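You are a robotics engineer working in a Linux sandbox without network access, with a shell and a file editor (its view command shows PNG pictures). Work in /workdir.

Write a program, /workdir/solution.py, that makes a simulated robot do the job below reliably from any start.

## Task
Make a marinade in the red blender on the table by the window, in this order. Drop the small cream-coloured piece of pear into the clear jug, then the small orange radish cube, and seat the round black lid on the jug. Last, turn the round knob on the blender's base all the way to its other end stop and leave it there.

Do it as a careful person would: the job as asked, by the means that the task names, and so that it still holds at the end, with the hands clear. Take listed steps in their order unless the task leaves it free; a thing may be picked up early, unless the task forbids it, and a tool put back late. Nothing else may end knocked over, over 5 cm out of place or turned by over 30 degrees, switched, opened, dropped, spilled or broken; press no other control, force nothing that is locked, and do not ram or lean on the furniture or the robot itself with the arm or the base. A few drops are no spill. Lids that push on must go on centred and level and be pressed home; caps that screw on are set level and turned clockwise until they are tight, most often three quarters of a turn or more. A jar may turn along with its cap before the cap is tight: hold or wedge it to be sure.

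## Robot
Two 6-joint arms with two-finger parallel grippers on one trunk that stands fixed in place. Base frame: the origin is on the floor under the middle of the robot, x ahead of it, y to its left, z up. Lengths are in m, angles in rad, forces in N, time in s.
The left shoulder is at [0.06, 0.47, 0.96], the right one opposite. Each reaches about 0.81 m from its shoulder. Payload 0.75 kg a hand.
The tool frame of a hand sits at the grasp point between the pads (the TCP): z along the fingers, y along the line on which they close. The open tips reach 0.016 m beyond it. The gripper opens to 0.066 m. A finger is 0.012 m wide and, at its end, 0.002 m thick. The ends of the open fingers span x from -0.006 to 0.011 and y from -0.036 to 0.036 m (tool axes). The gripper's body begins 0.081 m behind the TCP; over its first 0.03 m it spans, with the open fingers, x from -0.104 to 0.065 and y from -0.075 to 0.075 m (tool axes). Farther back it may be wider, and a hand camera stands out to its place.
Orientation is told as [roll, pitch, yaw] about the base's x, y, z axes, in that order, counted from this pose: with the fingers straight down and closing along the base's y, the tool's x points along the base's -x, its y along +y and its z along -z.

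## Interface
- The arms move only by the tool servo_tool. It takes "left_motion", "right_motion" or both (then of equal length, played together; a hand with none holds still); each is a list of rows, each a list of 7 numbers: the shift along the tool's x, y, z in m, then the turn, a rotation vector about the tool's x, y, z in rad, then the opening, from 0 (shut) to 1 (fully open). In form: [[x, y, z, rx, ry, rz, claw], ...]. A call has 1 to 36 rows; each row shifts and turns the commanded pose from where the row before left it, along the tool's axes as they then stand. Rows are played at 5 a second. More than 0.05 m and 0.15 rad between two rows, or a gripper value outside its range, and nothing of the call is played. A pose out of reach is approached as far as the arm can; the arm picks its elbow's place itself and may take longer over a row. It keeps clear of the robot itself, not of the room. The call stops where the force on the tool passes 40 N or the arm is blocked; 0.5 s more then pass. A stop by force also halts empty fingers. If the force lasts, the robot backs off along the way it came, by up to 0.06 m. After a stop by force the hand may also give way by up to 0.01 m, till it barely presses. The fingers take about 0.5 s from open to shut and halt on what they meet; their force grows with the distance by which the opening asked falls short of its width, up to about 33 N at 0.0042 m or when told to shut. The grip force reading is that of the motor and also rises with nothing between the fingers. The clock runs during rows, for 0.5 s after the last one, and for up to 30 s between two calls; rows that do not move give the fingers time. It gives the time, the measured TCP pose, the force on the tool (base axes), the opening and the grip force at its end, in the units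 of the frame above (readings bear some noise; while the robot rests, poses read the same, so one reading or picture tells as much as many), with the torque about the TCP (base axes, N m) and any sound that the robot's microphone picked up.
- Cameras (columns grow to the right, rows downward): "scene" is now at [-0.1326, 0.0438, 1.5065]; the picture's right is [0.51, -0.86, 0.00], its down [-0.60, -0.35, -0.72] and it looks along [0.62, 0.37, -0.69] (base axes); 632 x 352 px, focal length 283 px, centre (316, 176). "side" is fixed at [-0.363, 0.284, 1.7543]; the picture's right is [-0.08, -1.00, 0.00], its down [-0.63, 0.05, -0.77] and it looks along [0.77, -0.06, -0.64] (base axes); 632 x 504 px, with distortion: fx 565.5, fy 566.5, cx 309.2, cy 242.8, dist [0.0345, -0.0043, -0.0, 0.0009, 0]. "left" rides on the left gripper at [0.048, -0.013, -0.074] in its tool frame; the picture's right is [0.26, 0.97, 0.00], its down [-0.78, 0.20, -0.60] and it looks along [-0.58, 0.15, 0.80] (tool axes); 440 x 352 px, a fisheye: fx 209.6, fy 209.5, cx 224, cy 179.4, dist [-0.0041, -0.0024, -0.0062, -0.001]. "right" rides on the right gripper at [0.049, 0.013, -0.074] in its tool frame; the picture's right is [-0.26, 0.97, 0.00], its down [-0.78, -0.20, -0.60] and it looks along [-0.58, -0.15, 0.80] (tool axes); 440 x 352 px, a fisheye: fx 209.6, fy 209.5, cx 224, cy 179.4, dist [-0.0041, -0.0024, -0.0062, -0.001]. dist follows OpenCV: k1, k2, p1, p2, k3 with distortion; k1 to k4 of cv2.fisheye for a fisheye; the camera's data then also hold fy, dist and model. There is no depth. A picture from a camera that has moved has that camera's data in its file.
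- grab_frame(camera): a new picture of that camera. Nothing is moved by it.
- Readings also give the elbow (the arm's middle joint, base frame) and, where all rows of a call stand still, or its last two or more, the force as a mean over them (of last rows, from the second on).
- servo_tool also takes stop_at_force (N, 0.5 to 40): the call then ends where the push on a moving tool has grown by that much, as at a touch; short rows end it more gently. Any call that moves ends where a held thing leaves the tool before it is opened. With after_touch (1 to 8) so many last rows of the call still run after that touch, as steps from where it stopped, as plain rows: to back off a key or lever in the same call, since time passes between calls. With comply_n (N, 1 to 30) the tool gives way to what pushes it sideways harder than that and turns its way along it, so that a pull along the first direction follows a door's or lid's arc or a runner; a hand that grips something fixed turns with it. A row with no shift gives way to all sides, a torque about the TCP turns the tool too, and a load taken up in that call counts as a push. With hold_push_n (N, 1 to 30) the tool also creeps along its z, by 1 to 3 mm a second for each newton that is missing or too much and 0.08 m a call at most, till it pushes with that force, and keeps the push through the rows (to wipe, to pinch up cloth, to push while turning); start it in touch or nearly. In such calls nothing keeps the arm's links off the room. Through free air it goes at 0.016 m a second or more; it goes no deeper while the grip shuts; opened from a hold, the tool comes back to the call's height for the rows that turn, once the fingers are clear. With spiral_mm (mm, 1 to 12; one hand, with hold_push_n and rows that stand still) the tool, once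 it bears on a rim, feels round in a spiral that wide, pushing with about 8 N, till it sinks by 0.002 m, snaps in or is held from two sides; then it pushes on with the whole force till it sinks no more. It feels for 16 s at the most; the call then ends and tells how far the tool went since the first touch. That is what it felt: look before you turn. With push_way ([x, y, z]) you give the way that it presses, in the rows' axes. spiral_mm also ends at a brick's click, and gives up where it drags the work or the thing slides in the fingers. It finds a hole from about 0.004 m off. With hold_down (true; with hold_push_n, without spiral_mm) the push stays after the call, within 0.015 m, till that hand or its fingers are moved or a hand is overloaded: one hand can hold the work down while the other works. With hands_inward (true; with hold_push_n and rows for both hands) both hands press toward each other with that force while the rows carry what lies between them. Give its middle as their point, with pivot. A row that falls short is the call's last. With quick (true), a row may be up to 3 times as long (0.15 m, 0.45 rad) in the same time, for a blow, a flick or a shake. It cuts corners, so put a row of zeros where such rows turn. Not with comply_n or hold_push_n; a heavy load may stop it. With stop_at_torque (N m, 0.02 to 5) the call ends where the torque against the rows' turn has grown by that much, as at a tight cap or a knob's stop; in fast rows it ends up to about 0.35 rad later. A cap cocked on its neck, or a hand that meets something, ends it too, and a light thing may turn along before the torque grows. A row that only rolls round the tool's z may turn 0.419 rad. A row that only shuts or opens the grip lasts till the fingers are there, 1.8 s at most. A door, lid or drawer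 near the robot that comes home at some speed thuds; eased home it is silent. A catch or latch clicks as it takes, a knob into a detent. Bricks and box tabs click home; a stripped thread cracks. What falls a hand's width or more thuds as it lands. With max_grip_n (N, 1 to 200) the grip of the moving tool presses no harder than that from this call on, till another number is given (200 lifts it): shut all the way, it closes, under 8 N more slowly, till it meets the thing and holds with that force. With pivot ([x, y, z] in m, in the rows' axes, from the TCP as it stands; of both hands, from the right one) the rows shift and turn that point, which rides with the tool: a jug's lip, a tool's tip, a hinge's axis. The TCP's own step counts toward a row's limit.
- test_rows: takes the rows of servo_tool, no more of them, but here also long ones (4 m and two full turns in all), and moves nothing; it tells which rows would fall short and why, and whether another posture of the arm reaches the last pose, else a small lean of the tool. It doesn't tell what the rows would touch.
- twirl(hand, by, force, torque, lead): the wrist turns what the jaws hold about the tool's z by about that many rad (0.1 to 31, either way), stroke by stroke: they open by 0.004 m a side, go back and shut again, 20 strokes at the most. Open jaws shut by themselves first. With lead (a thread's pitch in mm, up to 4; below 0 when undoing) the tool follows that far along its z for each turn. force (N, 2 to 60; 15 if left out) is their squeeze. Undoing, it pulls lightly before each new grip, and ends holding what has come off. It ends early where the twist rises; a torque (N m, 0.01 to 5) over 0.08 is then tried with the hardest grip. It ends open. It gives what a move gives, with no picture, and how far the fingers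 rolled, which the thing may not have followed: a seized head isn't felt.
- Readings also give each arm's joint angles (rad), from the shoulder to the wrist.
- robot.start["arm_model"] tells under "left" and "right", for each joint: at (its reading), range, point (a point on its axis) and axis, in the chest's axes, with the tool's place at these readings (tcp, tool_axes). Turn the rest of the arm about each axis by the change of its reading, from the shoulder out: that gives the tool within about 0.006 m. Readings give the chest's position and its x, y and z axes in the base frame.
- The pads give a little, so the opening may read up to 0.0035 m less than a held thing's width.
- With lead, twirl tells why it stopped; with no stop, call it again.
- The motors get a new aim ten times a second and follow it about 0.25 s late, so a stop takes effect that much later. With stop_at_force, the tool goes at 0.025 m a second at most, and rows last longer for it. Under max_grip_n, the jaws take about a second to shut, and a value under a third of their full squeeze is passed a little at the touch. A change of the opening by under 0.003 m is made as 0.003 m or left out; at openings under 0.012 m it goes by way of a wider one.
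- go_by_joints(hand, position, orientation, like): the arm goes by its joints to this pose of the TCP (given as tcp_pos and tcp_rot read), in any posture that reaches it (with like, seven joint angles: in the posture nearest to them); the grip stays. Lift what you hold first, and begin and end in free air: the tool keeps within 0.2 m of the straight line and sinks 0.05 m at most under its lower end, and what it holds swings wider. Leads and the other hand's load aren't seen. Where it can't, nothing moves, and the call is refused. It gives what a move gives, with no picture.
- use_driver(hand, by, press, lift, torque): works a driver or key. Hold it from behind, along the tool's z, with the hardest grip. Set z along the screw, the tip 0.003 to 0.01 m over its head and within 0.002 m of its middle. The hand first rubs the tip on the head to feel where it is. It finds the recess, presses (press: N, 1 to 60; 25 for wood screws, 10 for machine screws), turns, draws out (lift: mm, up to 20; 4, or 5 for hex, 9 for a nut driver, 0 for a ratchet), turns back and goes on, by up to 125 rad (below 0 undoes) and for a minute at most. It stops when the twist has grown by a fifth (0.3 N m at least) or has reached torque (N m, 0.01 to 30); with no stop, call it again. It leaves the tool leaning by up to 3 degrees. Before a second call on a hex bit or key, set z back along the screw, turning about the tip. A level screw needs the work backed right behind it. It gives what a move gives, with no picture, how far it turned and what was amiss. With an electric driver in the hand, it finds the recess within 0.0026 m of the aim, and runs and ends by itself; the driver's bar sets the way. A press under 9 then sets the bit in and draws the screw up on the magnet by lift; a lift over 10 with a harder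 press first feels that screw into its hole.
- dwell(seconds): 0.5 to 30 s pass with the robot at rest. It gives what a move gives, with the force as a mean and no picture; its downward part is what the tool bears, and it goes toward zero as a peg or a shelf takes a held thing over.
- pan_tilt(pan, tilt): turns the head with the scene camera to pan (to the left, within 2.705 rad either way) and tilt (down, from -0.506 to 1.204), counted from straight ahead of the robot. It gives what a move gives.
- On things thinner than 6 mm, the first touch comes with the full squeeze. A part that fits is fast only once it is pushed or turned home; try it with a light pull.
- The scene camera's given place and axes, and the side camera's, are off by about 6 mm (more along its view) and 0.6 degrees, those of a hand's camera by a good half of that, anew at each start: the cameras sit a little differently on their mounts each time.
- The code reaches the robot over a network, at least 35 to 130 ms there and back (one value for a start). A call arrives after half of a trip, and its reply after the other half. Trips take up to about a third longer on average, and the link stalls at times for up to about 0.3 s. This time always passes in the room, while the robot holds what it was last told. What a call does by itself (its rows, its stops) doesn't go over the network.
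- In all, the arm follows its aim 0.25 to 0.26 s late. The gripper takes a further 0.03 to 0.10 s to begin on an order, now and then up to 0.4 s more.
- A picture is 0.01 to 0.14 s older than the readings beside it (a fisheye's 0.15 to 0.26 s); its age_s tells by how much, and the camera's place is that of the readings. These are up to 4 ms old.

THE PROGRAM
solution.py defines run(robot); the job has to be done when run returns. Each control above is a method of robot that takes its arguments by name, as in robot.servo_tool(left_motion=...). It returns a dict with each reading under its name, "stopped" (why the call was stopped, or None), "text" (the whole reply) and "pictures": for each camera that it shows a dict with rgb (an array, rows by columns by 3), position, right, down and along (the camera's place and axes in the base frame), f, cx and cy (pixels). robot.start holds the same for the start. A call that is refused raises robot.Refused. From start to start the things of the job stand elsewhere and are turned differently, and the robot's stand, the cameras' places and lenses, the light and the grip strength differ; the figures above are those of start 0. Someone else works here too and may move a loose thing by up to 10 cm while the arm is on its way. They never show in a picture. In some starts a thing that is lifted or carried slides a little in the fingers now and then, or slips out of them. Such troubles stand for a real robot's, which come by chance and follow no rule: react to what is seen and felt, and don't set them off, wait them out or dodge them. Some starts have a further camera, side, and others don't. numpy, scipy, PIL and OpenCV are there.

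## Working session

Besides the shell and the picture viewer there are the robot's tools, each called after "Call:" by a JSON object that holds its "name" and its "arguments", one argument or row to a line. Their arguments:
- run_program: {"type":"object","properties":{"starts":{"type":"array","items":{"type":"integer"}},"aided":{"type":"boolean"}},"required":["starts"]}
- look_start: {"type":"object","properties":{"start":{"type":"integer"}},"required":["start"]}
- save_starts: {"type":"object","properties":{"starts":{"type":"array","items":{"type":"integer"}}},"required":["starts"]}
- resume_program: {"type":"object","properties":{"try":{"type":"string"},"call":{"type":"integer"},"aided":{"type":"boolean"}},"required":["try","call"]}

Start 0 reads:
time: 0.0
left_tcp_pos: [0.3002, 0.4696, 1.1572]
left_tcp_rot: [-0.001, 0.009, -0.003]
left_force: [-0.5, -0.3, 0.0]
left_ft_torque: [-0.02, -0.03, 0.01]
left_grip_width: 0.0661
left_grip_force: 0.0
left_joint angles: [0.002, -0.337, 0.0, 1.588, 0.002, 1.901, -0.003]
left_elbow: [0.0168, 0.47, 1.2631]
right_tcp_pos: [0.3003, -0.4698, 1.1575]
right_tcp_rot: [0.0, 0.007, -0.002]
right_force: [-0.6, 0.8, -0.9]
right_ft_torque: [-0.01, -0.05, 0.05]
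right_grip_width: 0.0661
right_grip_force: 0.0
right_joint angles: [0.002, -0.337, 0.0, 1.587, 0.0, 1.899, 0.002]
right_elbow: [0.0171, -0.4701, 1.2628]
chest position: [0.0002, 0.0001, 0.9602]
chest axes: [[1.0, 0.0, 0.0], [0.0, 1.0, 0.0], [0.0, 0.0, 1.0]]
head pan, tilt: [0.532, 0.766]
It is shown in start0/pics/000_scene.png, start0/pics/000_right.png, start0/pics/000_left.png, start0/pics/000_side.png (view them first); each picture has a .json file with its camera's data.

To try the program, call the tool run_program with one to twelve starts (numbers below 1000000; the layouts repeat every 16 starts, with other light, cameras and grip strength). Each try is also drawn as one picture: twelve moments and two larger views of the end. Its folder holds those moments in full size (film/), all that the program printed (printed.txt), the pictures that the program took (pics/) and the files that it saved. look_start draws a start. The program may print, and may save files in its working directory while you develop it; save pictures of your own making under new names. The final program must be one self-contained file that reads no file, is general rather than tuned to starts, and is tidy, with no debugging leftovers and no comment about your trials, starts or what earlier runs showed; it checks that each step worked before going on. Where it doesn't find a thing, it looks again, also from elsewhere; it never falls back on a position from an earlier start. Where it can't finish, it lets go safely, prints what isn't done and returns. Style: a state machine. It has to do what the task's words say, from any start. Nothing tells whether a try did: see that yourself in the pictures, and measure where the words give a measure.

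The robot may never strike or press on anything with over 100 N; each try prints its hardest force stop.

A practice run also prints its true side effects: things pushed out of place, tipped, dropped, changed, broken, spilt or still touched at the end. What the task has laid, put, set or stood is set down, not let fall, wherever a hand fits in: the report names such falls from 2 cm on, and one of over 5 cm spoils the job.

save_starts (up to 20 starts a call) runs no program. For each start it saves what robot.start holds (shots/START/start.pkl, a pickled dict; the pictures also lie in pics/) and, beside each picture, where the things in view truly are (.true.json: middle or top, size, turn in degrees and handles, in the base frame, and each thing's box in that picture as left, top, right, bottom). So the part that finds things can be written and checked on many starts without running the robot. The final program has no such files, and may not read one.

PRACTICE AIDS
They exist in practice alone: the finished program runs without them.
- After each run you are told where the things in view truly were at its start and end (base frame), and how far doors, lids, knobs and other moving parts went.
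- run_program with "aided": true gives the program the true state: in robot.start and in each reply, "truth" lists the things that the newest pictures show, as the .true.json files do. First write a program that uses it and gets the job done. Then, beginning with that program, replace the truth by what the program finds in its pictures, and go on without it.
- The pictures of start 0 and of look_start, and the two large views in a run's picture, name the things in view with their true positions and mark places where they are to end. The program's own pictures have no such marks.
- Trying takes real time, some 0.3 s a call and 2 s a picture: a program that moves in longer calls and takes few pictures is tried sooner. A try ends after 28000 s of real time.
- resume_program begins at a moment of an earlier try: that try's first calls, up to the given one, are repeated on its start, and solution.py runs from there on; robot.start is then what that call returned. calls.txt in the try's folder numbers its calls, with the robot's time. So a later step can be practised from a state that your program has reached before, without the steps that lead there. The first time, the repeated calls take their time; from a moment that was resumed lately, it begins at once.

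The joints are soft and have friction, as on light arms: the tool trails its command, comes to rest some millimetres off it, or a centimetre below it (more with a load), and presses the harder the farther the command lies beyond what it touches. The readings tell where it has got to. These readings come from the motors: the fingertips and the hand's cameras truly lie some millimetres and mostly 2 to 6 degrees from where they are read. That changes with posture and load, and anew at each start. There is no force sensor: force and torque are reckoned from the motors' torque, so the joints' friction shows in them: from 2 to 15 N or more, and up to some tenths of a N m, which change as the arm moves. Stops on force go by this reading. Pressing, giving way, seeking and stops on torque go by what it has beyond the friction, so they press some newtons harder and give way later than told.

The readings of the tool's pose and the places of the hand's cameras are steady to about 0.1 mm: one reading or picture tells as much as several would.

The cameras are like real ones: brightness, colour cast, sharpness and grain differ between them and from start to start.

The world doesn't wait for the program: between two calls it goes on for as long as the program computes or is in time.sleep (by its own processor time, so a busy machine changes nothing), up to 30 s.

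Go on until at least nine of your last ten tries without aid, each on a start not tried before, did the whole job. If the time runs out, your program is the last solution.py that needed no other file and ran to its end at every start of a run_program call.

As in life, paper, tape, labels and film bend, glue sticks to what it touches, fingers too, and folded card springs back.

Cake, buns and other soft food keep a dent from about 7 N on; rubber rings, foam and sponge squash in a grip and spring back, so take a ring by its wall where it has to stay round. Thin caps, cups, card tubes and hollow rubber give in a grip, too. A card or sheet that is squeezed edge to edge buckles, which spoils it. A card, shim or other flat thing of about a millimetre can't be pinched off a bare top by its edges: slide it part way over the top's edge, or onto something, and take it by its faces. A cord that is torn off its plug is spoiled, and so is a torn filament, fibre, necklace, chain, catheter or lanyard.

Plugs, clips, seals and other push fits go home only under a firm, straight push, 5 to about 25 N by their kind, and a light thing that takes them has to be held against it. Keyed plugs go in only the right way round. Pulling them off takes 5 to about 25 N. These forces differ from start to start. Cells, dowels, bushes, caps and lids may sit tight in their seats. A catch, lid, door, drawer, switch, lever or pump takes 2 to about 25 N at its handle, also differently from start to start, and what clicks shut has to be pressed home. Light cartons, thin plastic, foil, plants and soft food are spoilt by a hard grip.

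```bash
cd /workdir; ls -laR . | head -50; cat start0/pics/*.json; nproc; free -g; python3 -c "import cv2, numpy, scipy; print(cv2.__version__, numpy.__version__, scipy.__version__)"; pip list 2>/dev/null
```

```text
.:
total 16
drwxr-xr-x  4 agent agent 4096 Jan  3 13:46 .
drwxr-xr-x 22 root  root  4096 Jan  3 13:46 ..
drwxr-xr-x  2 agent agent 4096 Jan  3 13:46 pics
drwxr-xr-x  3 agent agent 4096 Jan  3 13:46 start0

./pics:
total 8
drwxr-xr-x 2 agent agent 4096 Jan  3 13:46 .
drwxr-xr-x 4 agent agent 4096 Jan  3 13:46 ..

./start0:
total 12
drwxr-xr-x 3 agent agent 4096 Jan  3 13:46 .
drwxr-xr-x 4 agent agent 4096 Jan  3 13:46 ..
drwxr-xr-x 2 agent agent 4096 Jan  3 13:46 pics

./start0/pics:
total 1348
drwxr-xr-x 2 agent agent   4096 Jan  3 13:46 .
drwxr-xr-x 3 agent agent   4096 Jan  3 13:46 ..
-rw-r--r-- 1 agent agent    275 Jan  1  1970 000_left.json
-rw-r--r-- 1 agent agent 260042 Jan  1  1970 000_left.png
-rw-r--r-- 1 agent agent    273 Jan  1  1970 000_right.json
-rw-r--r-- 1 agent agent 230934 Jan  1  1970 000_right.png
-rw-r--r-- 1 agent agent    198 Jan  1  1970 000_scene.json
-rw-r--r-- 1 agent agent 383474 Jan  1  1970 000_scene.png
-rw-r--r-- 1 agent agent    272 Jan  1  1970 000_side.json
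-rw-r--r-- 1 agent agent 472632 Jan  1  1970 000_side.png
{"position": [0.2534, 0.4564, 1.2321], "right": [-0.2517, 0.9678, 0.0012], "down": [0.7828, 0.2028, 0.5884], "along": [0.5692, 0.149, -0.8086], "f": 209.6, "cx": 224.0, "cy": 179.4, "fy": 209.5, "dist": [-0.0041, -0.0024, -0.0062, -0.001], "model": "fisheye", "age_s": 0.224}{"position": [0.2514, -0.4555, 1.2325], "right": [0.2583, 0.966, -0.0031], "down": [0.78, -0.2067, 0.5906], "along": [0.57, -0.155, -0.8069], "f": 209.6, "cx": 224.0, "cy": 179.4, "fy": 209.5, "dist": [-0.0041, -0.0024, -0.0062, -0.001], "model": "fisheye", "age_s": 0.213}{"position": [-0.1326, 0.0438, 1.5065], "right": [0.5075, -0.8617, 0.0], "down": [-0.5977, -0.352, -0.7203], "along": [0.6206, 0.3655, -0.6937], "f": 283.2, "cx": 316.0, "cy": 176.0, "age_s": 0.103}{"position": [-0.363, 0.284, 1.7543], "right": [-0.0829, -0.9966, 0.0], "down": [-0.6338, 0.0528, -0.7717], "along": [0.7691, -0.064, -0.636], "f": 565.5, "cx": 309.2, "cy": 242.8, "fy": 566.5, "dist": [0.0345, -0.0043, -0.0, 0.0009, 0], "model": "radial", "age_s": 0.091}2
               total        used        free      shared  buff/cache   available
Mem:               3           0           3           0           0           3
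Swap:              0           0           0
4.12.0 2.3.5 1.16.1
```

View /workdir/start0/pics/000_scene.png

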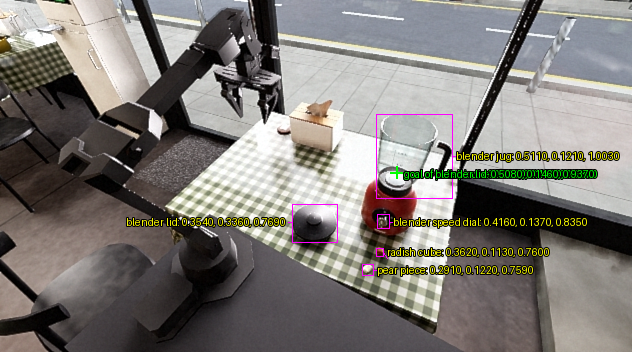

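View /workdir/start0/pics/000_side.png

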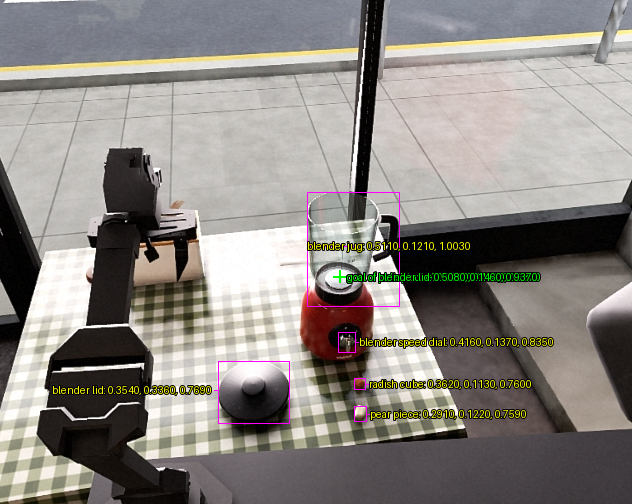

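View /workdir/start0/pics/000_left.png

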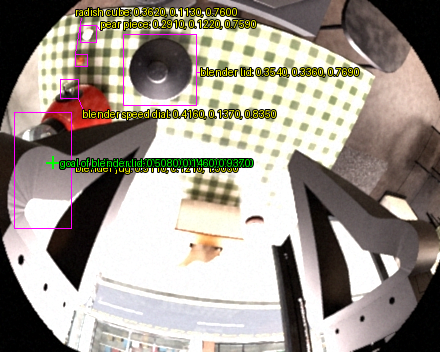

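View /workdir/start0/pics/000_right.png

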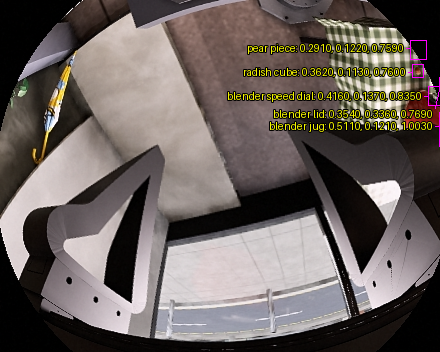

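Call:
{"name": "save_starts", "arguments": {
  "starts": [0,1,2,3,4,5,6,7,8,9,10,11,12,13,14,15,16,17,18,19]
}}

```text
shots/0: start.pkl, pics/000_scene.true.json, pics/000_right.true.json, pics/000_left.true.json, pics/000_side.true.json
shots/1: start.pkl, pics/000_scene.true.json, pics/000_right.true.json, pics/000_left.true.json, pics/000_side.true.json
shots/2: start.pkl, pics/000_scene.true.json, pics/000_right.true.json, pics/000_left.true.json, pics/000_side.true.json
shots/3: start.pkl, pics/000_scene.true.json, pics/000_right.true.json, pics/000_left.true.json, pics/000_side.true.json
shots/4: start.pkl, pics/000_scene.true.json, pics/000_right.true.json, pics/000_left.true.json, pics/000_side.true.json
shots/5: start.pkl, pics/000_scene.true.json, pics/000_right.true.json, pics/000_left.true.json, pics/000_side.true.json
shots/6: start.pkl, pics/000_scene.true.json, pics/000_right.true.json, pics/000_left.true.json, pics/000_side.true.json
shots/7: start.pkl, pics/000_scene.true.json, pics/000_right.true.json, pics/000_left.true.json, pics/000_side.true.json
shots/8: start.pkl, pics/000_scene.true.json, pics/000_right.true.json, pics/000_left.true.json, pics/000_side.true.json
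shots/9: start.pkl, pics/000_scene.true.json, pics/000_right.true.json, pics/000_left.true.json, pics/000_side.true.json
shots/10: start.pkl, pics/000_scene.true.json, pics/000_right.true.json, pics/000_left.true.json, pics/000_side.true.json
shots/11: start.pkl, pics/000_scene.true.json, pics/000_right.true.json, pics/000_left.true.json, pics/000_side.true.json
shots/12: start.pkl, pics/000_scene.true.json, pics/000_right.true.json, pics/000_left.true.json, pics/000_side.true.json
shots/13: start.pkl, pics/000_scene.true.json, pics/000_right.true.json, pics/000_left.true.json, pics/000_side.true.json
shots/14: start.pkl, pics/000_scene.true.json, pics/000_right.true.json, pics/000_left.true.json, pics/000_side.true.json
shots/15: start.pkl, pics/000_scene.true.json, pics/000_right.true.json, pics/000_left.true.json, pics/000_side.true.json
shots/16: start.pkl, pics/000_scene.true.json, pics/000_right.true.json, pics/000_left.true.json, pics/000_side.true.json
shots/17: start.pkl, pics/000_scene.true.json, pics/000_right.true.json, pics/000_left.true.json, pics/000_side.true.json
shots/18: start.pkl, pics/000_scene.true.json, pics/000_right.true.json, pics/000_left.true.json, pics/000_side.true.json
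shots/19: start.pkl, pics/000_scene.true.json, pics/000_right.true.json, pics/000_left.true.json, pics/000_side.true.json
```

```bash
cd /workdir; ls shots/0 shots/0/pics; cat shots/0/pics/000_scene.true.json; echo; python3 -c "
import pickle
d=pickle.load(open('shots/0/start.pkl','rb'))
for k,v in d.items():
    if k=='pictures':
        for c,p in v.items(): print(c,{a:(b if a!='rgb' else b.shape) for a,b in p.items()})
    else: print(k,repr(v))
"; pip list 2>/dev/null | head -50; python3 --version
```

```text
shots/0:
pics
start.pkl

shots/0/pics:
000_left.json
000_left.png
000_left.true.json
000_right.json
000_right.png
000_right.true.json
000_scene.json
000_scene.png
000_scene.true.json
000_side.json
000_side.png
000_side.true.json
{"time_s": 0.0, "things": [{"name": "pear piece", "centre": [0.291, 0.122, 0.759], "size": [0.03, 0.022, 0.018], "yaw": -16.0, "tilt": 0, "foot_top_z": [0.75, 0.768], "box": [362, 264, 373, 275]}, {"name": "blender jug", "centre": [0.511, 0.121, 1.003], "size": [0.19, 0.136, 0.205], "yaw": -85.0, "tilt": 0, "foot_top_z": [0.9, 1.105], "handles": [[0.519, 0.039, 1.027]], "box": [376, 114, 452, 198]}, {"name": "radish cube", "centre": [0.362, 0.113, 0.76], "size": [0.022, 0.022, 0.02], "yaw": 23.0, "tilt": 0, "foot_top_z": [0.75, 0.77], "box": [376, 248, 383, 256]}, {"name": "blender lid", "centre": [0.354, 0.336, 0.769], "size": [0.148, 0.144, 0.039], "yaw": 72.0, "tilt": 0, "foot_top_z": [0.75, 0.789], "handles": [[0.354, 0.336, 0.783]], "box": [292, 204, 337, 242]}, {"name": "blender speed dial", "centre": [0.416, 0.137, 0.835], "handles": [[0.417, 0.137, 0.835]], "moves": "turns", "axis": [0.99, 0.1, -0.06], "pivot": [0.427, 0.138, 0.834], "now": 0.0, "shut_open": [0.0, 120.0], "box": [377, 214, 389, 228]}]}
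stopped None
text 'time: 0.0\nleft_tcp_pos: [0.3002, 0.4696, 1.1572]\nleft_tcp_rot: [-0.001, 0.009, -0.003]\nleft_force: [-0.5, -0.3, 0.0]\nleft_ft_torque: [-0.02, -0.03, 0.01]\nleft_grip_width: 0.0661\nleft_grip_force: 0.0\nleft_joint angles: [0.002, -0.337, 0.0, 1.588, 0.002, 1.901, -0.003]\nleft_elbow: [0.0168, 0.47, 1.2631]\nright_tcp_pos: [0.3003, -0.4698, 1.1575]\nright_tcp_rot: [0.0, 0.007, -0.002]\nright_force: [-0.6, 0.8, -0.9]\nright_ft_torque: [-0.01, -0.05, 0.05]\nright_grip_width: 0.0661\nright_grip_force: 0.0\nright_joint angles: [0.002, -0.337, 0.0, 1.587, 0.0, 1.899, 0.002]\nright_elbow: [0.0171, -0.4701, 1.2628]\nchest position: [0.0002, 0.0001, 0.9602]\nchest axes: [[1.0, 0.0, 0.0], [0.0, 1.0, 0.0], [0.0, 0.0, 1.0]]\nhead pan, tilt: [0.532, 0.766]'
time 0.0
left_tcp_pos [0.3002, 0.4696, 1.1572]
left_tcp_rot [-0.001, 0.009, -0.003]
left_force [-0.5, -0.3, 0.0]
left_ft_torque [-0.02, -0.03, 0.01]
left_grip_width 0.0661
left_grip_force 0.0
left_joint angles [0.002, -0.337, 0.0, 1.588, 0.002, 1.901, -0.003]
left_elbow [0.0168, 0.47, 1.2631]
right_tcp_pos [0.3003, -0.4698, 1.1575]
right_tcp_rot [0.0, 0.007, -0.002]
right_force [-0.6, 0.8, -0.9]
right_ft_torque [-0.01, -0.05, 0.05]
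right_grip_width 0.0661
right_grip_force 0.0
right_joint angles [0.002, -0.337, 0.0, 1.587, 0.0, 1.899, 0.002]
right_elbow [0.0171, -0.4701, 1.2628]
chest position [0.0002, 0.0001, 0.9602]
chest axes [[1.0, 0.0, 0.0], [0.0, 1.0, 0.0], [0.0, 0.0, 1.0]]
head pan, tilt [0.532, 0.766]
scene {'position': array([-0.1326,  0.0438,  1.5065]), 'right': array([ 0.5075, -0.8617,  0.    ]), 'down': array([-0.5977, -0.352 , -0.7203]), 'along': array([ 0.6206,  0.3655, -0.6937]), 'f': 283.2, 'cx': 316.0, 'cy': 176.0, 'age_s': 0.103, 'rgb': (352, 632, 3)}
right {'position': array([ 0.2514, -0.4555,  1.2325]), 'right': array([ 0.2583,  0.966 , -0.0031]), 'down': array([ 0.78  , -0.2067,  0.5906]), 'along': array([ 0.57  , -0.155 , -0.8069]), 'f': 209.6, 'cx': 224.0, 'cy': 179.4, 'fy': 209.5, 'dist': array([-0.0041, -0.0024, -0.0062, -0.001 ]), 'model': 'fisheye', 'age_s': 0.213, 'rgb': (352, 440, 3)}
left {'position': array([0.2534, 0.4564, 1.2321]), 'right': array([-0.2517,  0.9678,  0.0012]), 'down': array([0.7828, 0.2028, 0.5884]), 'along': array([ 0.5692,  0.149 , -0.8086]), 'f': 209.6, 'cx': 224.0, 'cy': 179.4, 'fy': 209.5, 'dist': array([-0.0041, -0.0024, -0.0062, -0.001 ]), 'model': 'fisheye', 'age_s': 0.224, 'rgb': (352, 440, 3)}
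side {'position': array([-0.363 ,  0.284 ,  1.7543]), 'right': array([-0.0829, -0.9966,  0.    ]), 'down': array([-0.6338,  0.0528, -0.7717]), 'along': array([ 0.7691, -0.064 , -0.636 ]), 'f': 565.5, 'cx': 309.2, 'cy': 242.8, 'fy': 566.5, 'dist': array([ 0.0345, -0.0043, -0.    ,  0.0009,  0.    ]), 'model': 'radial', 'age_s': 0.091, 'rgb': (504, 632, 3)}
arm_model {'left': {'at': [0.00105, -0.33615, 0.0, 1.58773, 0.00105, 1.90031, -0.00297], 'range': [[-3.05433, 3.05433], [-1.81514, 1.22173], [0.0, 0.0], [0.03491, 3.10669], [-3.05433, 3.05433], [-1.8326, 2.19911], [-3.05433, 3.05433]], 'point': [[0.06, 0.47, -0.0481], [0.06, 0.47, 0.0], [0.06, 0.47, 0.0], [0.0173, 0.47, 0.3029], [0.2072, 0.4698, 0.3656], [0.3021, 0.4697, 0.397], [0.301, 0.4696, 0.2922]], 'axis': [[0.0, 0.0, -1.0], [0.0011, 1.0, 0.0], [0.0, 0.0, 0.0], [0.0011, 1.0, 0.0], [-0.9495, 0.001, -0.3138], [0.0014, 1.0, -0.001], [0.0103, 0.001, 0.9999]], 'slides': [False, False, False, False, False, False, False], 'tcp': [0.3001, 0.4695, 0.1973], 'tool_axes': [[-0.9999, 0.0035, 0.0095], [0.0035, 1.0, -0.0011], [-0.0095, -0.001, -1.0]]}, 'right': {'at': [0.00192, -0.33685, 0.0, 1.5872, -0.0007, 1.89927, 0.00192], 'range': [[-3.05433, 3.05433], [-1.81514, 1.22173], [0.0, 0.0], [0.03491, 3.10669], [-3.05433, 3.05433], [-1.8326, 2.19911], [-3.05433, 3.05433]], 'point': [[0.06, -0.47, -0.048], [0.06, -0.47, 0.0], [0.06, -0.47, 0.0], [0.0171, -0.4701, 0.3028], [0.2069, -0.4697, 0.3658], [0.3018, -0.4695, 0.3973], [0.3009, -0.4696, 0.2926]], 'axis': [[0.0, 0.0, 1.0], [-0.0019, 1.0, 0.0], [0.0, 0.0, 0.0], [-0.0019, 1.0, 0.0], [0.9491, 0.0018, 0.315], [-0.0017, 1.0, -0.0007], [-0.008, -0.0007, -1.0]], 'slides': [False, False, False, False, False, False, False], 'tcp': [0.3003, -0.4697, 0.1976], 'tool_axes': [[-1.0, 0.001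, 0.0072], [0.001, 1.0, -0.0007], [-0.0072, -0.0007, -1.0]]}}
Python 3.13.15
```

```bash
cd /workdir; cat > show_truth.py <<'E'
import json,pickle,glob,sys
for s in range(20):
    d=pickle.load(open(f'shots/{s}/start.pkl','rb'))
    T={}
    for f in glob.glob(f'shots/{s}/pics/*.true.json'):
        for t in json.load(open(f))['things']: T[t['name']]=t
    print(s,list(d['pictures']),d['head pan, tilt'],d['chest position'],d['left_tcp_pos'],d['right_tcp_pos'], d['pictures']['scene']['f'],d['pictures']['scene']['position'])
    for n in sorted(T):
        t=T[n]
        print('    ',n,{k:v for k,v in t.items() if k not in('name','box')})
E
python3 show_truth.py
python3 -c "
from PIL import Image
for k in range(2):
    W=Image.new('RGB',(632*3,352*3))
    for i in range(9):
        s=k*9+i
        W.paste(Image.open(f'shots/{s}/pics/000_scene.png'),((i%3)*632,(i//3)*352))
    W.save(f'pics/scenes{k}.png')
"
```

```text
0 ['scene', 'right', 'left', 'side'] [0.532, 0.766] [0.0002, 0.0001, 0.9602] [0.3002, 0.4696, 1.1572] [0.3003, -0.4698, 1.1575] 283.2 [-0.1326  0.0438  1.5065]
     blender jug {'centre': [0.511, 0.121, 1.003], 'size': [0.19, 0.136, 0.205], 'yaw': -85.0, 'tilt': 0, 'foot_top_z': [0.9, 1.105], 'handles': [[0.519, 0.039, 1.027]]}
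     blender lid {'centre': [0.354, 0.336, 0.769], 'size': [0.148, 0.144, 0.039], 'yaw': 72.0, 'tilt': 0, 'foot_top_z': [0.75, 0.789], 'handles': [[0.354, 0.336, 0.783]]}
     blender speed dial {'centre': [0.416, 0.137, 0.835], 'handles': [[0.417, 0.137, 0.835]], 'moves': 'turns', 'axis': [0.99, 0.1, -0.06], 'pivot': [0.427, 0.138, 0.834], 'now': 0.0, 'shut_open': [0.0, 120.0]}
     pear piece {'centre': [0.291, 0.122, 0.759], 'size': [0.03, 0.022, 0.018], 'yaw': -16.0, 'tilt': 0, 'foot_top_z': [0.75, 0.768]}
     radish cube {'centre': [0.362, 0.113, 0.76], 'size': [0.022, 0.022, 0.02], 'yaw': 23.0, 'tilt': 0, 'foot_top_z': [0.75, 0.77]}
1 ['scene', 'right', 'left', 'side'] [0.382, 0.873] [0.0, 0.0002, 0.96] [0.3, 0.4698, 1.1572] [0.3001, -0.4697, 1.1575] 218.3 [-0.1321  0.0301  1.4976]
     blender jug {'centre': [0.573, 0.006, 1.003], 'size': [0.19, 0.136, 0.205], 'yaw': -95.0, 'tilt': 0, 'foot_top_z': [0.9, 1.105], 'handles': [[0.566, -0.077, 1.027]]}
     blender lid {'centre': [0.543, 0.317, 0.769], 'size': [0.148, 0.144, 0.039], 'yaw': 179.0, 'tilt': 0, 'foot_top_z': [0.75, 0.789], 'handles': [[0.543, 0.317, 0.783]]}
     blender speed dial {'centre': [0.483, 0.038, 0.835], 'handles': [[0.484, 0.038, 0.835]], 'moves': 'turns', 'axis': [0.99, -0.08, -0.06], 'pivot': [0.494, 0.037, 0.834], 'now': 0.0, 'shut_open': [0.0, 120.0]}
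     pear piece {'centre': [0.365, 0.144, 0.759], 'size': [0.03, 0.022, 0.018], 'yaw': 101.0, 'tilt': 0, 'foot_top_z': [0.75, 0.768]}
     radish cube {'centre': [0.34, -0.041, 0.76], 'size': [0.022, 0.022, 0.02], 'yaw': 114.0, 'tilt': 0, 'foot_top_z': [0.75, 0.77]}
2 ['scene', 'right', 'left', 'side'] [0.202, 0.897] [0.0001, 0.0, 0.96] [0.3004, 0.4696, 1.1578] [0.3, -0.4698, 1.1579] 212.5 [-0.1293  0.0159  1.4957]
     blender jug {'centre': [0.515, 0.08, 1.003], 'size': [0.19, 0.136, 0.205], 'yaw': -93.0, 'tilt': 0, 'foot_top_z': [0.9, 1.105], 'handles': [[0.51, -0.003, 1.027]]}
     blender lid {'centre': [0.493, 0.302, 0.769], 'size': [0.148, 0.144, 0.039], 'yaw': -160.0, 'tilt': 0, 'foot_top_z': [0.75, 0.789], 'handles': [[0.493, 0.302, 0.783]]}
     blender speed dial {'centre': [0.424, 0.11, 0.835], 'handles': [[0.425, 0.11, 0.835]], 'moves': 'turns', 'axis': [1.0, -0.06, -0.06], 'pivot': [0.436, 0.11, 0.834], 'now': 0.0, 'shut_open': [0.0, 120.0]}
     pear piece {'centre': [0.294, 0.178, 0.759], 'size': [0.03, 0.022, 0.018], 'yaw': -164.0, 'tilt': 0, 'foot_top_z': [0.75, 0.768]}
     radish cube {'centre': [0.352, 0.074, 0.76], 'size': [0.022, 0.022, 0.02], 'yaw': 13.0, 'tilt': 0, 'foot_top_z': [0.75, 0.77]}
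3 ['scene', 'right', 'left', 'side'] [0.115, 0.731] [0.0001, 0.0001, 0.9599] [0.3001, 0.4705, 1.1575] [0.3002, -0.4702, 1.1571] 252.8 [-0.1195  0.0102  1.5097]
     blender jug {'centre': [0.458, 0.071, 1.003], 'size': [0.19, 0.136, 0.205], 'yaw': -91.0, 'tilt': 0, 'foot_top_z': [0.9, 1.105], 'handles': [[0.457, -0.012, 1.027]]}
     blender lid {'centre': [0.366, 0.342, 0.769], 'size': [0.148, 0.144, 0.039], 'yaw': -28.0, 'tilt': 0, 'foot_top_z': [0.75, 0.789], 'handles': [[0.366, 0.342, 0.783]]}
     blender speed dial {'centre': [0.365, 0.097, 0.835], 'handles': [[0.366, 0.097, 0.835]], 'moves': 'turns', 'axis': [1.0, -0.01, -0.06], 'pivot': [0.377, 0.097, 0.834], 'now': 0.0, 'shut_open': [0.0, 120.0]}
     pear piece {'centre': [0.329, 0.139, 0.759], 'size': [0.03, 0.022, 0.018], 'yaw': -96.0, 'tilt': 0, 'foot_top_z': [0.75, 0.768]}
     radish cube {'centre': [0.336, -0.052, 0.76], 'size': [0.022, 0.022, 0.02], 'yaw': -120.0, 'tilt': 0, 'foot_top_z': [0.75, 0.77]}
4 ['scene', 'right', 'left', 'side'] [0.11, 0.716] [0.0002, -0.0001, 0.9599] [0.3004, 0.4696, 1.1582] [0.3003, -0.471, 1.1575] 238.7 [-0.1188  0.0098  1.5109]
     blender jug {'centre': [0.453, 0.052, 1.003], 'size': [0.19, 0.136, 0.205], 'yaw': -97.0, 'tilt': 0, 'foot_top_z': [0.9, 1.105], 'handles': [[0.443, -0.031, 1.027]]}
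     blender lid {'centre': [0.403, 0.323, 0.769], 'size': [0.148, 0.144, 0.039], 'yaw': -118.0, 'tilt': 0, 'foot_top_z': [0.75, 0.789], 'handles': [[0.403, 0.323, 0.783]]}
     blender speed dial {'centre': [0.364, 0.087, 0.835], 'handles': [[0.365, 0.087, 0.835]], 'moves': 'turns', 'axis': [0.99, -0.12, -0.06], 'pivot': [0.375, 0.086, 0.834], 'now': 0.0, 'shut_open': [0.0, 120.0]}
     pear piece {'centre': [0.31, 0.127, 0.759], 'size': [0.03, 0.022, 0.018], 'yaw': -140.0, 'tilt': 0, 'foot_top_z': [0.75, 0.768]}
     radish cube {'centre': [0.327, 0.078, 0.76], 'size': [0.022, 0.022, 0.02], 'yaw': -154.0, 'tilt': 0, 'foot_top_z': [0.75, 0.77]}
5 ['scene', 'right', 'left', 'side'] [0.459, 0.785] [-0.0, 0.0001, 0.96] [0.3003, 0.4694, 1.1576] [0.3004, -0.4701, 1.1575] 244.1 [-0.1303  0.0378  1.5049]
     blender jug {'centre': [0.467, 0.098, 1.003], 'size': [0.19, 0.136, 0.205], 'yaw': -83.0, 'tilt': 0, 'foot_top_z': [0.9, 1.105], 'handles': [[0.477, 0.016, 1.027]]}
     blender lid {'centre': [0.317, 0.335, 0.769], 'size': [0.148, 0.144, 0.039], 'yaw': 89.0, 'tilt': 0, 'foot_top_z': [0.75, 0.789], 'handles': [[0.317, 0.335, 0.783]]}
     blender speed dial {'centre': [0.372, 0.113, 0.835], 'handles': [[0.373, 0.113, 0.835]], 'moves': 'turns', 'axis': [0.99, 0.11, -0.06], 'pivot': [0.384, 0.114, 0.834], 'now': 0.0, 'shut_open': [0.0, 120.0]}
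     pear piece {'centre': [0.302, 0.121, 0.759], 'size': [0.03, 0.022, 0.018], 'yaw': 3.0, 'tilt': 0, 'foot_top_z': [0.75, 0.768]}
     radish cube {'centre': [0.295, -0.03, 0.76], 'size': [0.022, 0.022, 0.02], 'yaw': 129.0, 'tilt': 0, 'foot_top_z': [0.75, 0.77]}
6 ['scene', 'right', 'left', 'side'] [-0.136, 0.717] [0.0001, 0.0, 0.9599] [0.3003, 0.4705, 1.1572] [0.2997, -0.4695, 1.1576] 271.9 [-0.1192 -0.0121  1.5108]
     blender jug {'centre': [0.579, -0.14, 1.003], 'size': [0.19, 0.136, 0.205], 'yaw': -137.0, 'tilt': 0, 'foot_top_z': [0.9, 1.105], 'handles': [[0.518, -0.196, 1.027]]}
     blender lid {'centre': [0.658, 0.151, 0.769], 'size': [0.148, 0.144, 0.039], 'yaw': -65.0, 'tilt': 0, 'foot_top_z': [0.75, 0.789], 'handles': [[0.658, 0.151, 0.783]]}
     blender speed dial {'centre': [0.535, -0.055, 0.835], 'handles': [[0.535, -0.056, 0.835]], 'moves': 'turns', 'axis': [0.67, -0.74, -0.06], 'pivot': [0.543, -0.064, 0.834], 'now': 0.0, 'shut_open': [0.0, 120.0]}
     pear piece {'centre': [0.469, -0.013, 0.759], 'size': [0.03, 0.022, 0.018], 'yaw': -15.0, 'tilt': 0, 'foot_top_z': [0.75, 0.768]}
     radish cube {'centre': [0.534, 0.026, 0.76], 'size': [0.022, 0.022, 0.02], 'yaw': 9.0, 'tilt': 0, 'foot_top_z': [0.75, 0.77]}
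7 ['scene', 'right', 'left', 'side'] [0.154, 0.719] [-0.0001, -0.0001, 0.96] [0.2999, 0.4704, 1.1579] [0.3002, -0.4697, 1.158] 242.9 [-0.1194  0.0135  1.5107]
     blender jug {'centre': [0.584, 0.075, 1.003], 'size': [0.19, 0.136, 0.205], 'yaw': -90.0, 'tilt': 0, 'foot_top_z': [0.9, 1.105], 'handles': [[0.583, -0.008, 1.027]]}
     blender lid {'centre': [0.336, 0.303, 0.769], 'size': [0.148, 0.144, 0.039], 'yaw': -7.0, 'tilt': 0, 'foot_top_z': [0.75, 0.789], 'handles': [[0.336, 0.303, 0.783]]}
     blender speed dial {'centre': [0.491, 0.1, 0.835], 'handles': [[0.492, 0.1, 0.835]], 'moves': 'turns', 'axis': [1.0, -0.01, -0.06], 'pivot': [0.503, 0.1, 0.834], 'now': 0.0, 'shut_open': [0.0, 120.0]}
     pear piece {'centre': [0.297, 0.079, 0.759], 'size': [0.03, 0.022, 0.018], 'yaw': 81.0, 'tilt': 0, 'foot_top_z': [0.75, 0.768]}
     radish cube {'centre': [0.357, -0.035, 0.76], 'size': [0.022, 0.022, 0.02], 'yaw': 63.0, 'tilt': 0, 'foot_top_z': [0.75, 0.77]}
8 ['scene', 'right', 'left', 'side'] [0.7, 0.82] [0.0001, 0.0, 0.9601] [0.3003, 0.4707, 1.1577] [0.3001, -0.4702, 1.158] 261.0 [-0.1431  0.0539  1.5019]
     blender jug {'centre': [0.52, 0.206, 1.003], 'size': [0.19, 0.136, 0.205], 'yaw': -83.0, 'tilt': 0, 'foot_top_z': [0.9, 1.105], 'handles': [[0.53, 0.123, 1.027]]}
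     blender lid {'centre': [0.413, 0.534, 0.769], 'size': [0.148, 0.144, 0.039], 'yaw': -54.0, 'tilt': 0, 'foot_top_z': [0.75, 0.789], 'handles': [[0.413, 0.534, 0.783]]}
     blender speed dial {'centre': [0.425, 0.219, 0.835], 'handles': [[0.426, 0.22, 0.835]], 'moves': 'turns', 'axis': [0.99, 0.12, -0.06], 'pivot': [0.437, 0.221, 0.834], 'now': 0.0, 'shut_open': [0.0, 120.0]}
     pear piece {'centre': [0.256, 0.281, 0.759], 'size': [0.03, 0.022, 0.018], 'yaw': -82.0, 'tilt': 0, 'foot_top_z': [0.75, 0.768]}
     radish cube {'centre': [0.351, 0.026, 0.76], 'size': [0.022, 0.022, 0.02], 'yaw': -39.0, 'tilt': 0, 'foot_top_z': [0.75, 0.77]}
9 ['scene', 'right', 'left', 'side'] [0.257, 0.819] [-0.0001, -0.0, 0.9601] [0.3005, 0.4707, 1.1573] [0.3001, -0.4696, 1.1578] 255.0 [-0.126   0.0212  1.5021]
     blender jug {'centre': [0.552, 0.146, 1.003], 'size': [0.19, 0.136, 0.205], 'yaw': -84.0, 'tilt': 0, 'foot_top_z': [0.9, 1.105], 'handles': [[0.56, 0.063, 1.027]]}
     blender lid {'centre': [0.309, 0.358, 0.769], 'size': [0.148, 0.144, 0.039], 'yaw': -5.0, 'tilt': 0, 'foot_top_z': [0.75, 0.789], 'handles': [[0.309, 0.358, 0.783]]}
     blender speed dial {'centre': [0.457, 0.162, 0.835], 'handles': [[0.458, 0.162, 0.835]], 'moves': 'turns', 'axis': [0.99, 0.1, -0.06], 'pivot': [0.469, 0.163, 0.834], 'now': 0.0, 'shut_open': [0.0, 120.0]}
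     pear piece {'centre': [0.346, 0.143, 0.759], 'size': [0.03, 0.022, 0.018], 'yaw': 28.0, 'tilt': 0, 'foot_top_z': [0.75, 0.768]}
     radish cube {'centre': [0.366, -0.045, 0.76], 'size': [0.022, 0.022, 0.02], 'yaw': -89.0, 'tilt': 0, 'foot_top_z': [0.75, 0.77]}
10 ['scene', 'right', 'left', 'side'] [0.284, 0.768] [0.0, 0.0001, 0.9601] [0.3001, 0.4703, 1.1573] [0.3, -0.4693, 1.1575] 256.7 [-0.1242  0.0242  1.5063]
     blender jug {'centre': [0.549, 0.084, 1.003], 'size': [0.19, 0.136, 0.205], 'yaw': -92.0, 'tilt': 0, 'foot_top_z': [0.9, 1.105], 'handles': [[0.546, 0.001, 1.027]]}
     blender lid {'centre': [0.365, 0.319, 0.769], 'size': [0.148, 0.144, 0.039], 'yaw': 102.0, 'tilt': 0, 'foot_top_z': [0.75, 0.789], 'handles': [[0.365, 0.319, 0.783]]}
     blender speed dial {'centre': [0.457, 0.112, 0.835], 'handles': [[0.459, 0.112, 0.835]], 'moves': 'turns', 'axis': [1.0, -0.04, -0.06], 'pivot': [0.469, 0.112, 0.834], 'now': 0.0, 'shut_open': [0.0, 120.0]}
     pear piece {'centre': [0.356, -0.001, 0.759], 'size': [0.03, 0.022, 0.018], 'yaw': 73.0, 'tilt': 0, 'foot_top_z': [0.75, 0.768]}
     radish cube {'centre': [0.402, 0.185, 0.76], 'size': [0.022, 0.022, 0.02], 'yaw': 128.0, 'tilt': 0, 'foot_top_z': [0.75, 0.77]}
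11 ['scene', 'right', 'left', 'side'] [0.463, 0.867] [-0.0, 0.0001, 0.96] [0.3004, 0.4705, 1.1573] [0.3002, -0.47, 1.1576] 256.0 [-0.1345  0.0361  1.4981]
     blender jug {'centre': [0.5, 0.075, 1.003], 'size': [0.19, 0.136, 0.205], 'yaw': -92.0, 'tilt': 0, 'foot_top_z': [0.9, 1.105], 'handles': [[0.497, -0.008, 1.027]]}
     blender lid {'centre': [0.409, 0.432, 0.769], 'size': [0.148, 0.144, 0.039], 'yaw': -165.0, 'tilt': 0, 'foot_top_z': [0.75, 0.789], 'handles': [[0.409, 0.432, 0.783]]}
     blender speed dial {'centre': [0.409, 0.104, 0.835], 'handles': [[0.41, 0.103, 0.835]], 'moves': 'turns', 'axis': [1.0, -0.04, -0.06], 'pivot': [0.42, 0.103, 0.834], 'now': 0.0, 'shut_open': [0.0, 120.0]}
     pear piece {'centre': [0.273, 0.038, 0.759], 'size': [0.03, 0.022, 0.018], 'yaw': 165.0, 'tilt': 0, 'foot_top_z': [0.75, 0.768]}
     radish cube {'centre': [0.309, -0.093, 0.76], 'size': [0.022, 0.022, 0.02], 'yaw': -87.0, 'tilt': 0, 'foot_top_z': [0.75, 0.77]}
12 ['scene', 'right', 'left', 'side'] [0.773, 0.738] [-0.0001, -0.0001, 0.9599] [0.3003, 0.4706, 1.158] [0.3001, -0.4701, 1.1581] 242.5 [-0.1442  0.0613  1.5089]
     blender {'centre': [0.431, 0.505, 0.825], 'size': [0.17, 0.17, 0.15], 'yaw': -84.0, 'tilt': 0, 'foot_top_z': [0.75, 0.9]}
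     blender jug {'centre': [0.434, 0.48, 1.003], 'size': [0.19, 0.136, 0.205], 'yaw': -84.0, 'tilt': 0, 'foot_top_z': [0.9, 1.105], 'handles': [[0.443, 0.397, 1.027]]}
     blender lid {'centre': [0.28, 0.807, 0.769], 'size': [0.148, 0.144, 0.039], 'yaw': 28.0, 'tilt': 0, 'foot_top_z': [0.75, 0.789], 'handles': [[0.28, 0.807, 0.783]]}
     blender speed dial {'centre': [0.339, 0.495, 0.835], 'handles': [[0.34, 0.495, 0.835]], 'moves': 'turns', 'axis': [0.99, 0.11, -0.06], 'pivot': [0.351, 0.496, 0.834], 'now': 0.0, 'shut_open': [0.0, 120.0]}
     pear piece {'centre': [0.265, 0.507, 0.759], 'size': [0.03, 0.022, 0.018], 'yaw': 8.0, 'tilt': 0, 'foot_top_z': [0.75, 0.768]}
     radish cube {'centre': [0.292, 0.398, 0.76], 'size': [0.022, 0.022, 0.02], 'yaw': -161.0, 'tilt': 0, 'foot_top_z': [0.75, 0.77]}
13 ['scene', 'right', 'left', 'side'] [0.367, 0.721] [0.0, 0.0001, 0.9601] [0.3001, 0.47, 1.1582] [0.3003, -0.4705, 1.1579] 234.0 [-0.1243  0.0318  1.5105]
     blender drive {'centre': [0.434, 0.132, 0.896], 'moves': 'turns', 'axis': [0.0, 0.0, 1.0], 'pivot': [0.434, 0.132, 0.901], 'now': 0.0, 'shut_open': [0.0, 180.0]}
     blender jug {'centre': [0.433, 0.107, 1.003], 'size': [0.19, 0.136, 0.205], 'yaw': -91.0, 'tilt': 0, 'foot_top_z': [0.9, 1.105], 'handles': [[0.432, 0.024, 1.027]]}
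     blender lid {'centre': [0.363, 0.407, 0.769], 'size': [0.148, 0.144, 0.039], 'yaw': -34.0, 'tilt': 0, 'foot_top_z': [0.75, 0.789], 'handles': [[0.363, 0.407, 0.783]]}
     blender speed dial {'centre': [0.341, 0.133, 0.835], 'handles': [[0.342, 0.133, 0.835]], 'moves': 'turns', 'axis': [1.0, -0.01, -0.06], 'pivot': [0.353, 0.133, 0.834], 'now': 0.0, 'shut_open': [0.0, 120.0]}
     pear piece {'centre': [0.314, 0.184, 0.759], 'size': [0.03, 0.022, 0.018], 'yaw': -122.0, 'tilt': 0, 'foot_top_z': [0.75, 0.768]}
     radish cube {'centre': [0.301, 0.003, 0.76], 'size': [0.022, 0.022, 0.02], 'yaw': -153.0, 'tilt': 0, 'foot_top_z': [0.75, 0.77]}
14 ['scene', 'right', 'left', 'side'] [0.058, 0.688] [0.0001, 0.0, 0.9599] [0.3003, 0.4698, 1.1575] [0.3002, -0.47, 1.1573] 210.9 [-0.1172  0.0051  1.5135]
     blender jug {'centre': [0.47, 0.106, 1.003], 'size': [0.19, 0.136, 0.205], 'yaw': -88.0, 'tilt': 0, 'foot_top_z': [0.9, 1.105], 'handles': [[0.472, 0.023, 1.027]]}
     blender lid {'centre': [0.472, 0.354, 0.769], 'size': [0.148, 0.144, 0.039], 'yaw': 42.0, 'tilt': 0, 'foot_top_z': [0.75, 0.789], 'handles': [[0.472, 0.354, 0.783]]}
     blender speed dial {'centre': [0.376, 0.129, 0.835], 'handles': [[0.377, 0.129, 0.835]], 'moves': 'turns', 'axis': [1.0, 0.03, -0.06], 'pivot': [0.388, 0.129, 0.834], 'now': 0.0, 'shut_open': [0.0, 120.0]}
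     pear piece {'centre': [0.294, 0.059, 0.759], 'size': [0.03, 0.022, 0.018], 'yaw': -31.0, 'tilt': 0, 'foot_top_z': [0.75, 0.768]}
     radish cube {'centre': [0.36, 0.032, 0.76], 'size': [0.022, 0.022, 0.02], 'yaw': 96.0, 'tilt': 0, 'foot_top_z': [0.75, 0.77]}
15 ['scene', 'right', 'left', 'side'] [-0.471, 0.614] [-0.0, -0.0002, 0.9601] [0.3004, 0.4697, 1.1575] [0.3, -0.4705, 1.1579] 287.1 [-0.1244 -0.0421  1.5203]
     blender {'centre': [0.46, -0.573, 0.825], 'size': [0.17, 0.17, 0.15], 'yaw': 175.0, 'tilt': 0, 'foot_top_z': [0.75, 0.9]}
     blender jug {'centre': [0.435, -0.571, 1.003], 'size': [0.19, 0.136, 0.205], 'yaw': 175.0, 'tilt': 0, 'foot_top_z': [0.9, 1.105], 'handles': [[0.353, -0.564, 1.027]]}
     blender lid {'centre': [0.715, -0.434, 0.769], 'size': [0.148, 0.144, 0.039], 'yaw': 87.0, 'tilt': 0, 'foot_top_z': [0.75, 0.789], 'handles': [[0.715, -0.434, 0.783]]}
     blender speed dial {'centre': [0.467, -0.48, 0.835], 'handles': [[0.467, -0.481, 0.835]], 'moves': 'turns', 'axis': [-0.08, -1.0, -0.06], 'pivot': [0.467, -0.492, 0.834], 'now': 0.0, 'shut_open': [0.0, 120.0]}
     pear piece {'centre': [0.476, -0.32, 0.759], 'size': [0.03, 0.022, 0.018], 'yaw': 166.0, 'tilt': 0, 'foot_top_z': [0.75, 0.768]}
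     radish cube {'centre': [0.387, -0.304, 0.76], 'size': [0.022, 0.022, 0.02], 'yaw': 160.0, 'tilt': 0, 'foot_top_z': [0.75, 0.77]}
16 ['scene', 'right', 'left', 'side'] [0.429, 0.873] [-0.0, 0.0, 0.9599] [0.3001, 0.4694, 1.1572] [0.3003, -0.4698, 1.1576] 263.0 [-0.1335  0.0336  1.4977]
     blender jug {'centre': [0.511, 0.121, 1.003], 'size': [0.19, 0.136, 0.205], 'yaw': -85.0, 'tilt': 0, 'foot_top_z': [0.9, 1.105], 'handles': [[0.519, 0.039, 1.027]]}
     blender lid {'centre': [0.354, 0.336, 0.769], 'size': [0.148, 0.144, 0.039], 'yaw': 72.0, 'tilt': 0, 'foot_top_z': [0.75, 0.789], 'handles': [[0.354, 0.336, 0.783]]}
     blender speed dial {'centre': [0.416, 0.137, 0.835], 'handles': [[0.417, 0.137, 0.835]], 'moves': 'turns', 'axis': [0.99, 0.1, -0.06], 'pivot': [0.427, 0.138, 0.834], 'now': 0.0, 'shut_open': [0.0, 120.0]}
     pear piece {'centre': [0.291, 0.122, 0.759], 'size': [0.03, 0.022, 0.018], 'yaw': -16.0, 'tilt': 0, 'foot_top_z': [0.75, 0.768]}
     radish cube {'centre': [0.362, 0.113, 0.76], 'size': [0.022, 0.022, 0.02], 'yaw': 23.0, 'tilt': 0, 'foot_top_z': [0.75, 0.77]}
17 ['scene', 'right', 'left', 'side'] [0.049, 0.71] [0.0, -0.0002, 0.96] [0.3, 0.4697, 1.1574] [0.3, -0.4697, 1.1575] 214.0 [-0.1182  0.0043  1.5114]
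     blender jug {'centre': [0.573, 0.006, 1.003], 'size': [0.19, 0.136, 0.205], 'yaw': -95.0, 'tilt': 0, 'foot_top_z': [0.9, 1.105], 'handles': [[0.566, -0.077, 1.027]]}
     blender lid {'centre': [0.543, 0.317, 0.769], 'size': [0.148, 0.144, 0.039], 'yaw': 179.0, 'tilt': 0, 'foot_top_z': [0.75, 0.789], 'handles': [[0.543, 0.317, 0.783]]}
     blender speed dial {'centre': [0.483, 0.038, 0.835], 'handles': [[0.484, 0.038, 0.835]], 'moves': 'turns', 'axis': [0.99, -0.08, -0.06], 'pivot': [0.494, 0.037, 0.834], 'now': 0.0, 'shut_open': [0.0, 120.0]}
     pear piece {'centre': [0.365, 0.144, 0.759], 'size': [0.03, 0.022, 0.018], 'yaw': 101.0, 'tilt': 0, 'foot_top_z': [0.75, 0.768]}
     radish cube {'centre': [0.34, -0.041, 0.76], 'size': [0.022, 0.022, 0.02], 'yaw': 114.0, 'tilt': 0, 'foot_top_z': [0.75, 0.77]}
18 ['scene', 'right', 'left', 'side'] [0.278, 0.7] [0.0001, 0.0001, 0.9601] [0.3002, 0.4696, 1.1578] [0.3, -0.4696, 1.1578] 263.9 [-0.121   0.0245  1.5124]
     blender jug {'centre': [0.515, 0.08, 1.003], 'size': [0.19, 0.136, 0.205], 'yaw': -93.0, 'tilt': 0, 'foot_top_z': [0.9, 1.105], 'handles': [[0.51, -0.003, 1.027]]}
     blender lid {'centre': [0.493, 0.302, 0.769], 'size': [0.148, 0.144, 0.039], 'yaw': -160.0, 'tilt': 0, 'foot_top_z': [0.75, 0.789], 'handles': [[0.493, 0.302, 0.783]]}
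     blender speed dial {'centre': [0.424, 0.11, 0.835], 'handles': [[0.425, 0.11, 0.835]], 'moves': 'turns', 'axis': [1.0, -0.06, -0.06], 'pivot': [0.436, 0.11, 0.834], 'now': 0.0, 'shut_open': [0.0, 120.0]}
     pear piece {'centre': [0.294, 0.178, 0.759], 'size': [0.03, 0.022, 0.018], 'yaw': -164.0, 'tilt': 0, 'foot_top_z': [0.75, 0.768]}
     radish cube {'centre': [0.352, 0.074, 0.76], 'size': [0.022, 0.022, 0.02], 'yaw': 13.0, 'tilt': 0, 'foot_top_z': [0.75, 0.77]}
19 ['scene', 'right', 'left', 'side'] [0.105, 0.66] [0.0001, 0.0002, 0.96] [0.3004, 0.4704, 1.1573] [0.3003, -0.4699, 1.1569] 209.9 [-0.1164  0.0096  1.516 ]
     blender jug {'centre': [0.458, 0.071, 1.003], 'size': [0.19, 0.136, 0.205], 'yaw': -91.0, 'tilt': 0, 'foot_top_z': [0.9, 1.105], 'handles': [[0.457, -0.012, 1.027]]}
     blender lid {'centre': [0.366, 0.342, 0.769], 'size': [0.148, 0.144, 0.039], 'yaw': -28.0, 'tilt': 0, 'foot_top_z': [0.75, 0.789], 'handles': [[0.366, 0.342, 0.783]]}
     blender speed dial {'centre': [0.365, 0.097, 0.835], 'handles': [[0.366, 0.097, 0.835]], 'moves': 'turns', 'axis': [1.0, -0.01, -0.06], 'pivot': [0.377, 0.097, 0.834], 'now': 0.0, 'shut_open': [0.0, 120.0]}
     pear piece {'centre': [0.329, 0.139, 0.759], 'size': [0.03, 0.022, 0.018], 'yaw': -96.0, 'tilt': 0, 'foot_top_z': [0.75, 0.768]}
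     radish cube {'centre': [0.336, -0.052, 0.76], 'size': [0.022, 0.022, 0.02], 'yaw': -120.0, 'tilt': 0, 'foot_top_z': [0.75, 0.77]}
```

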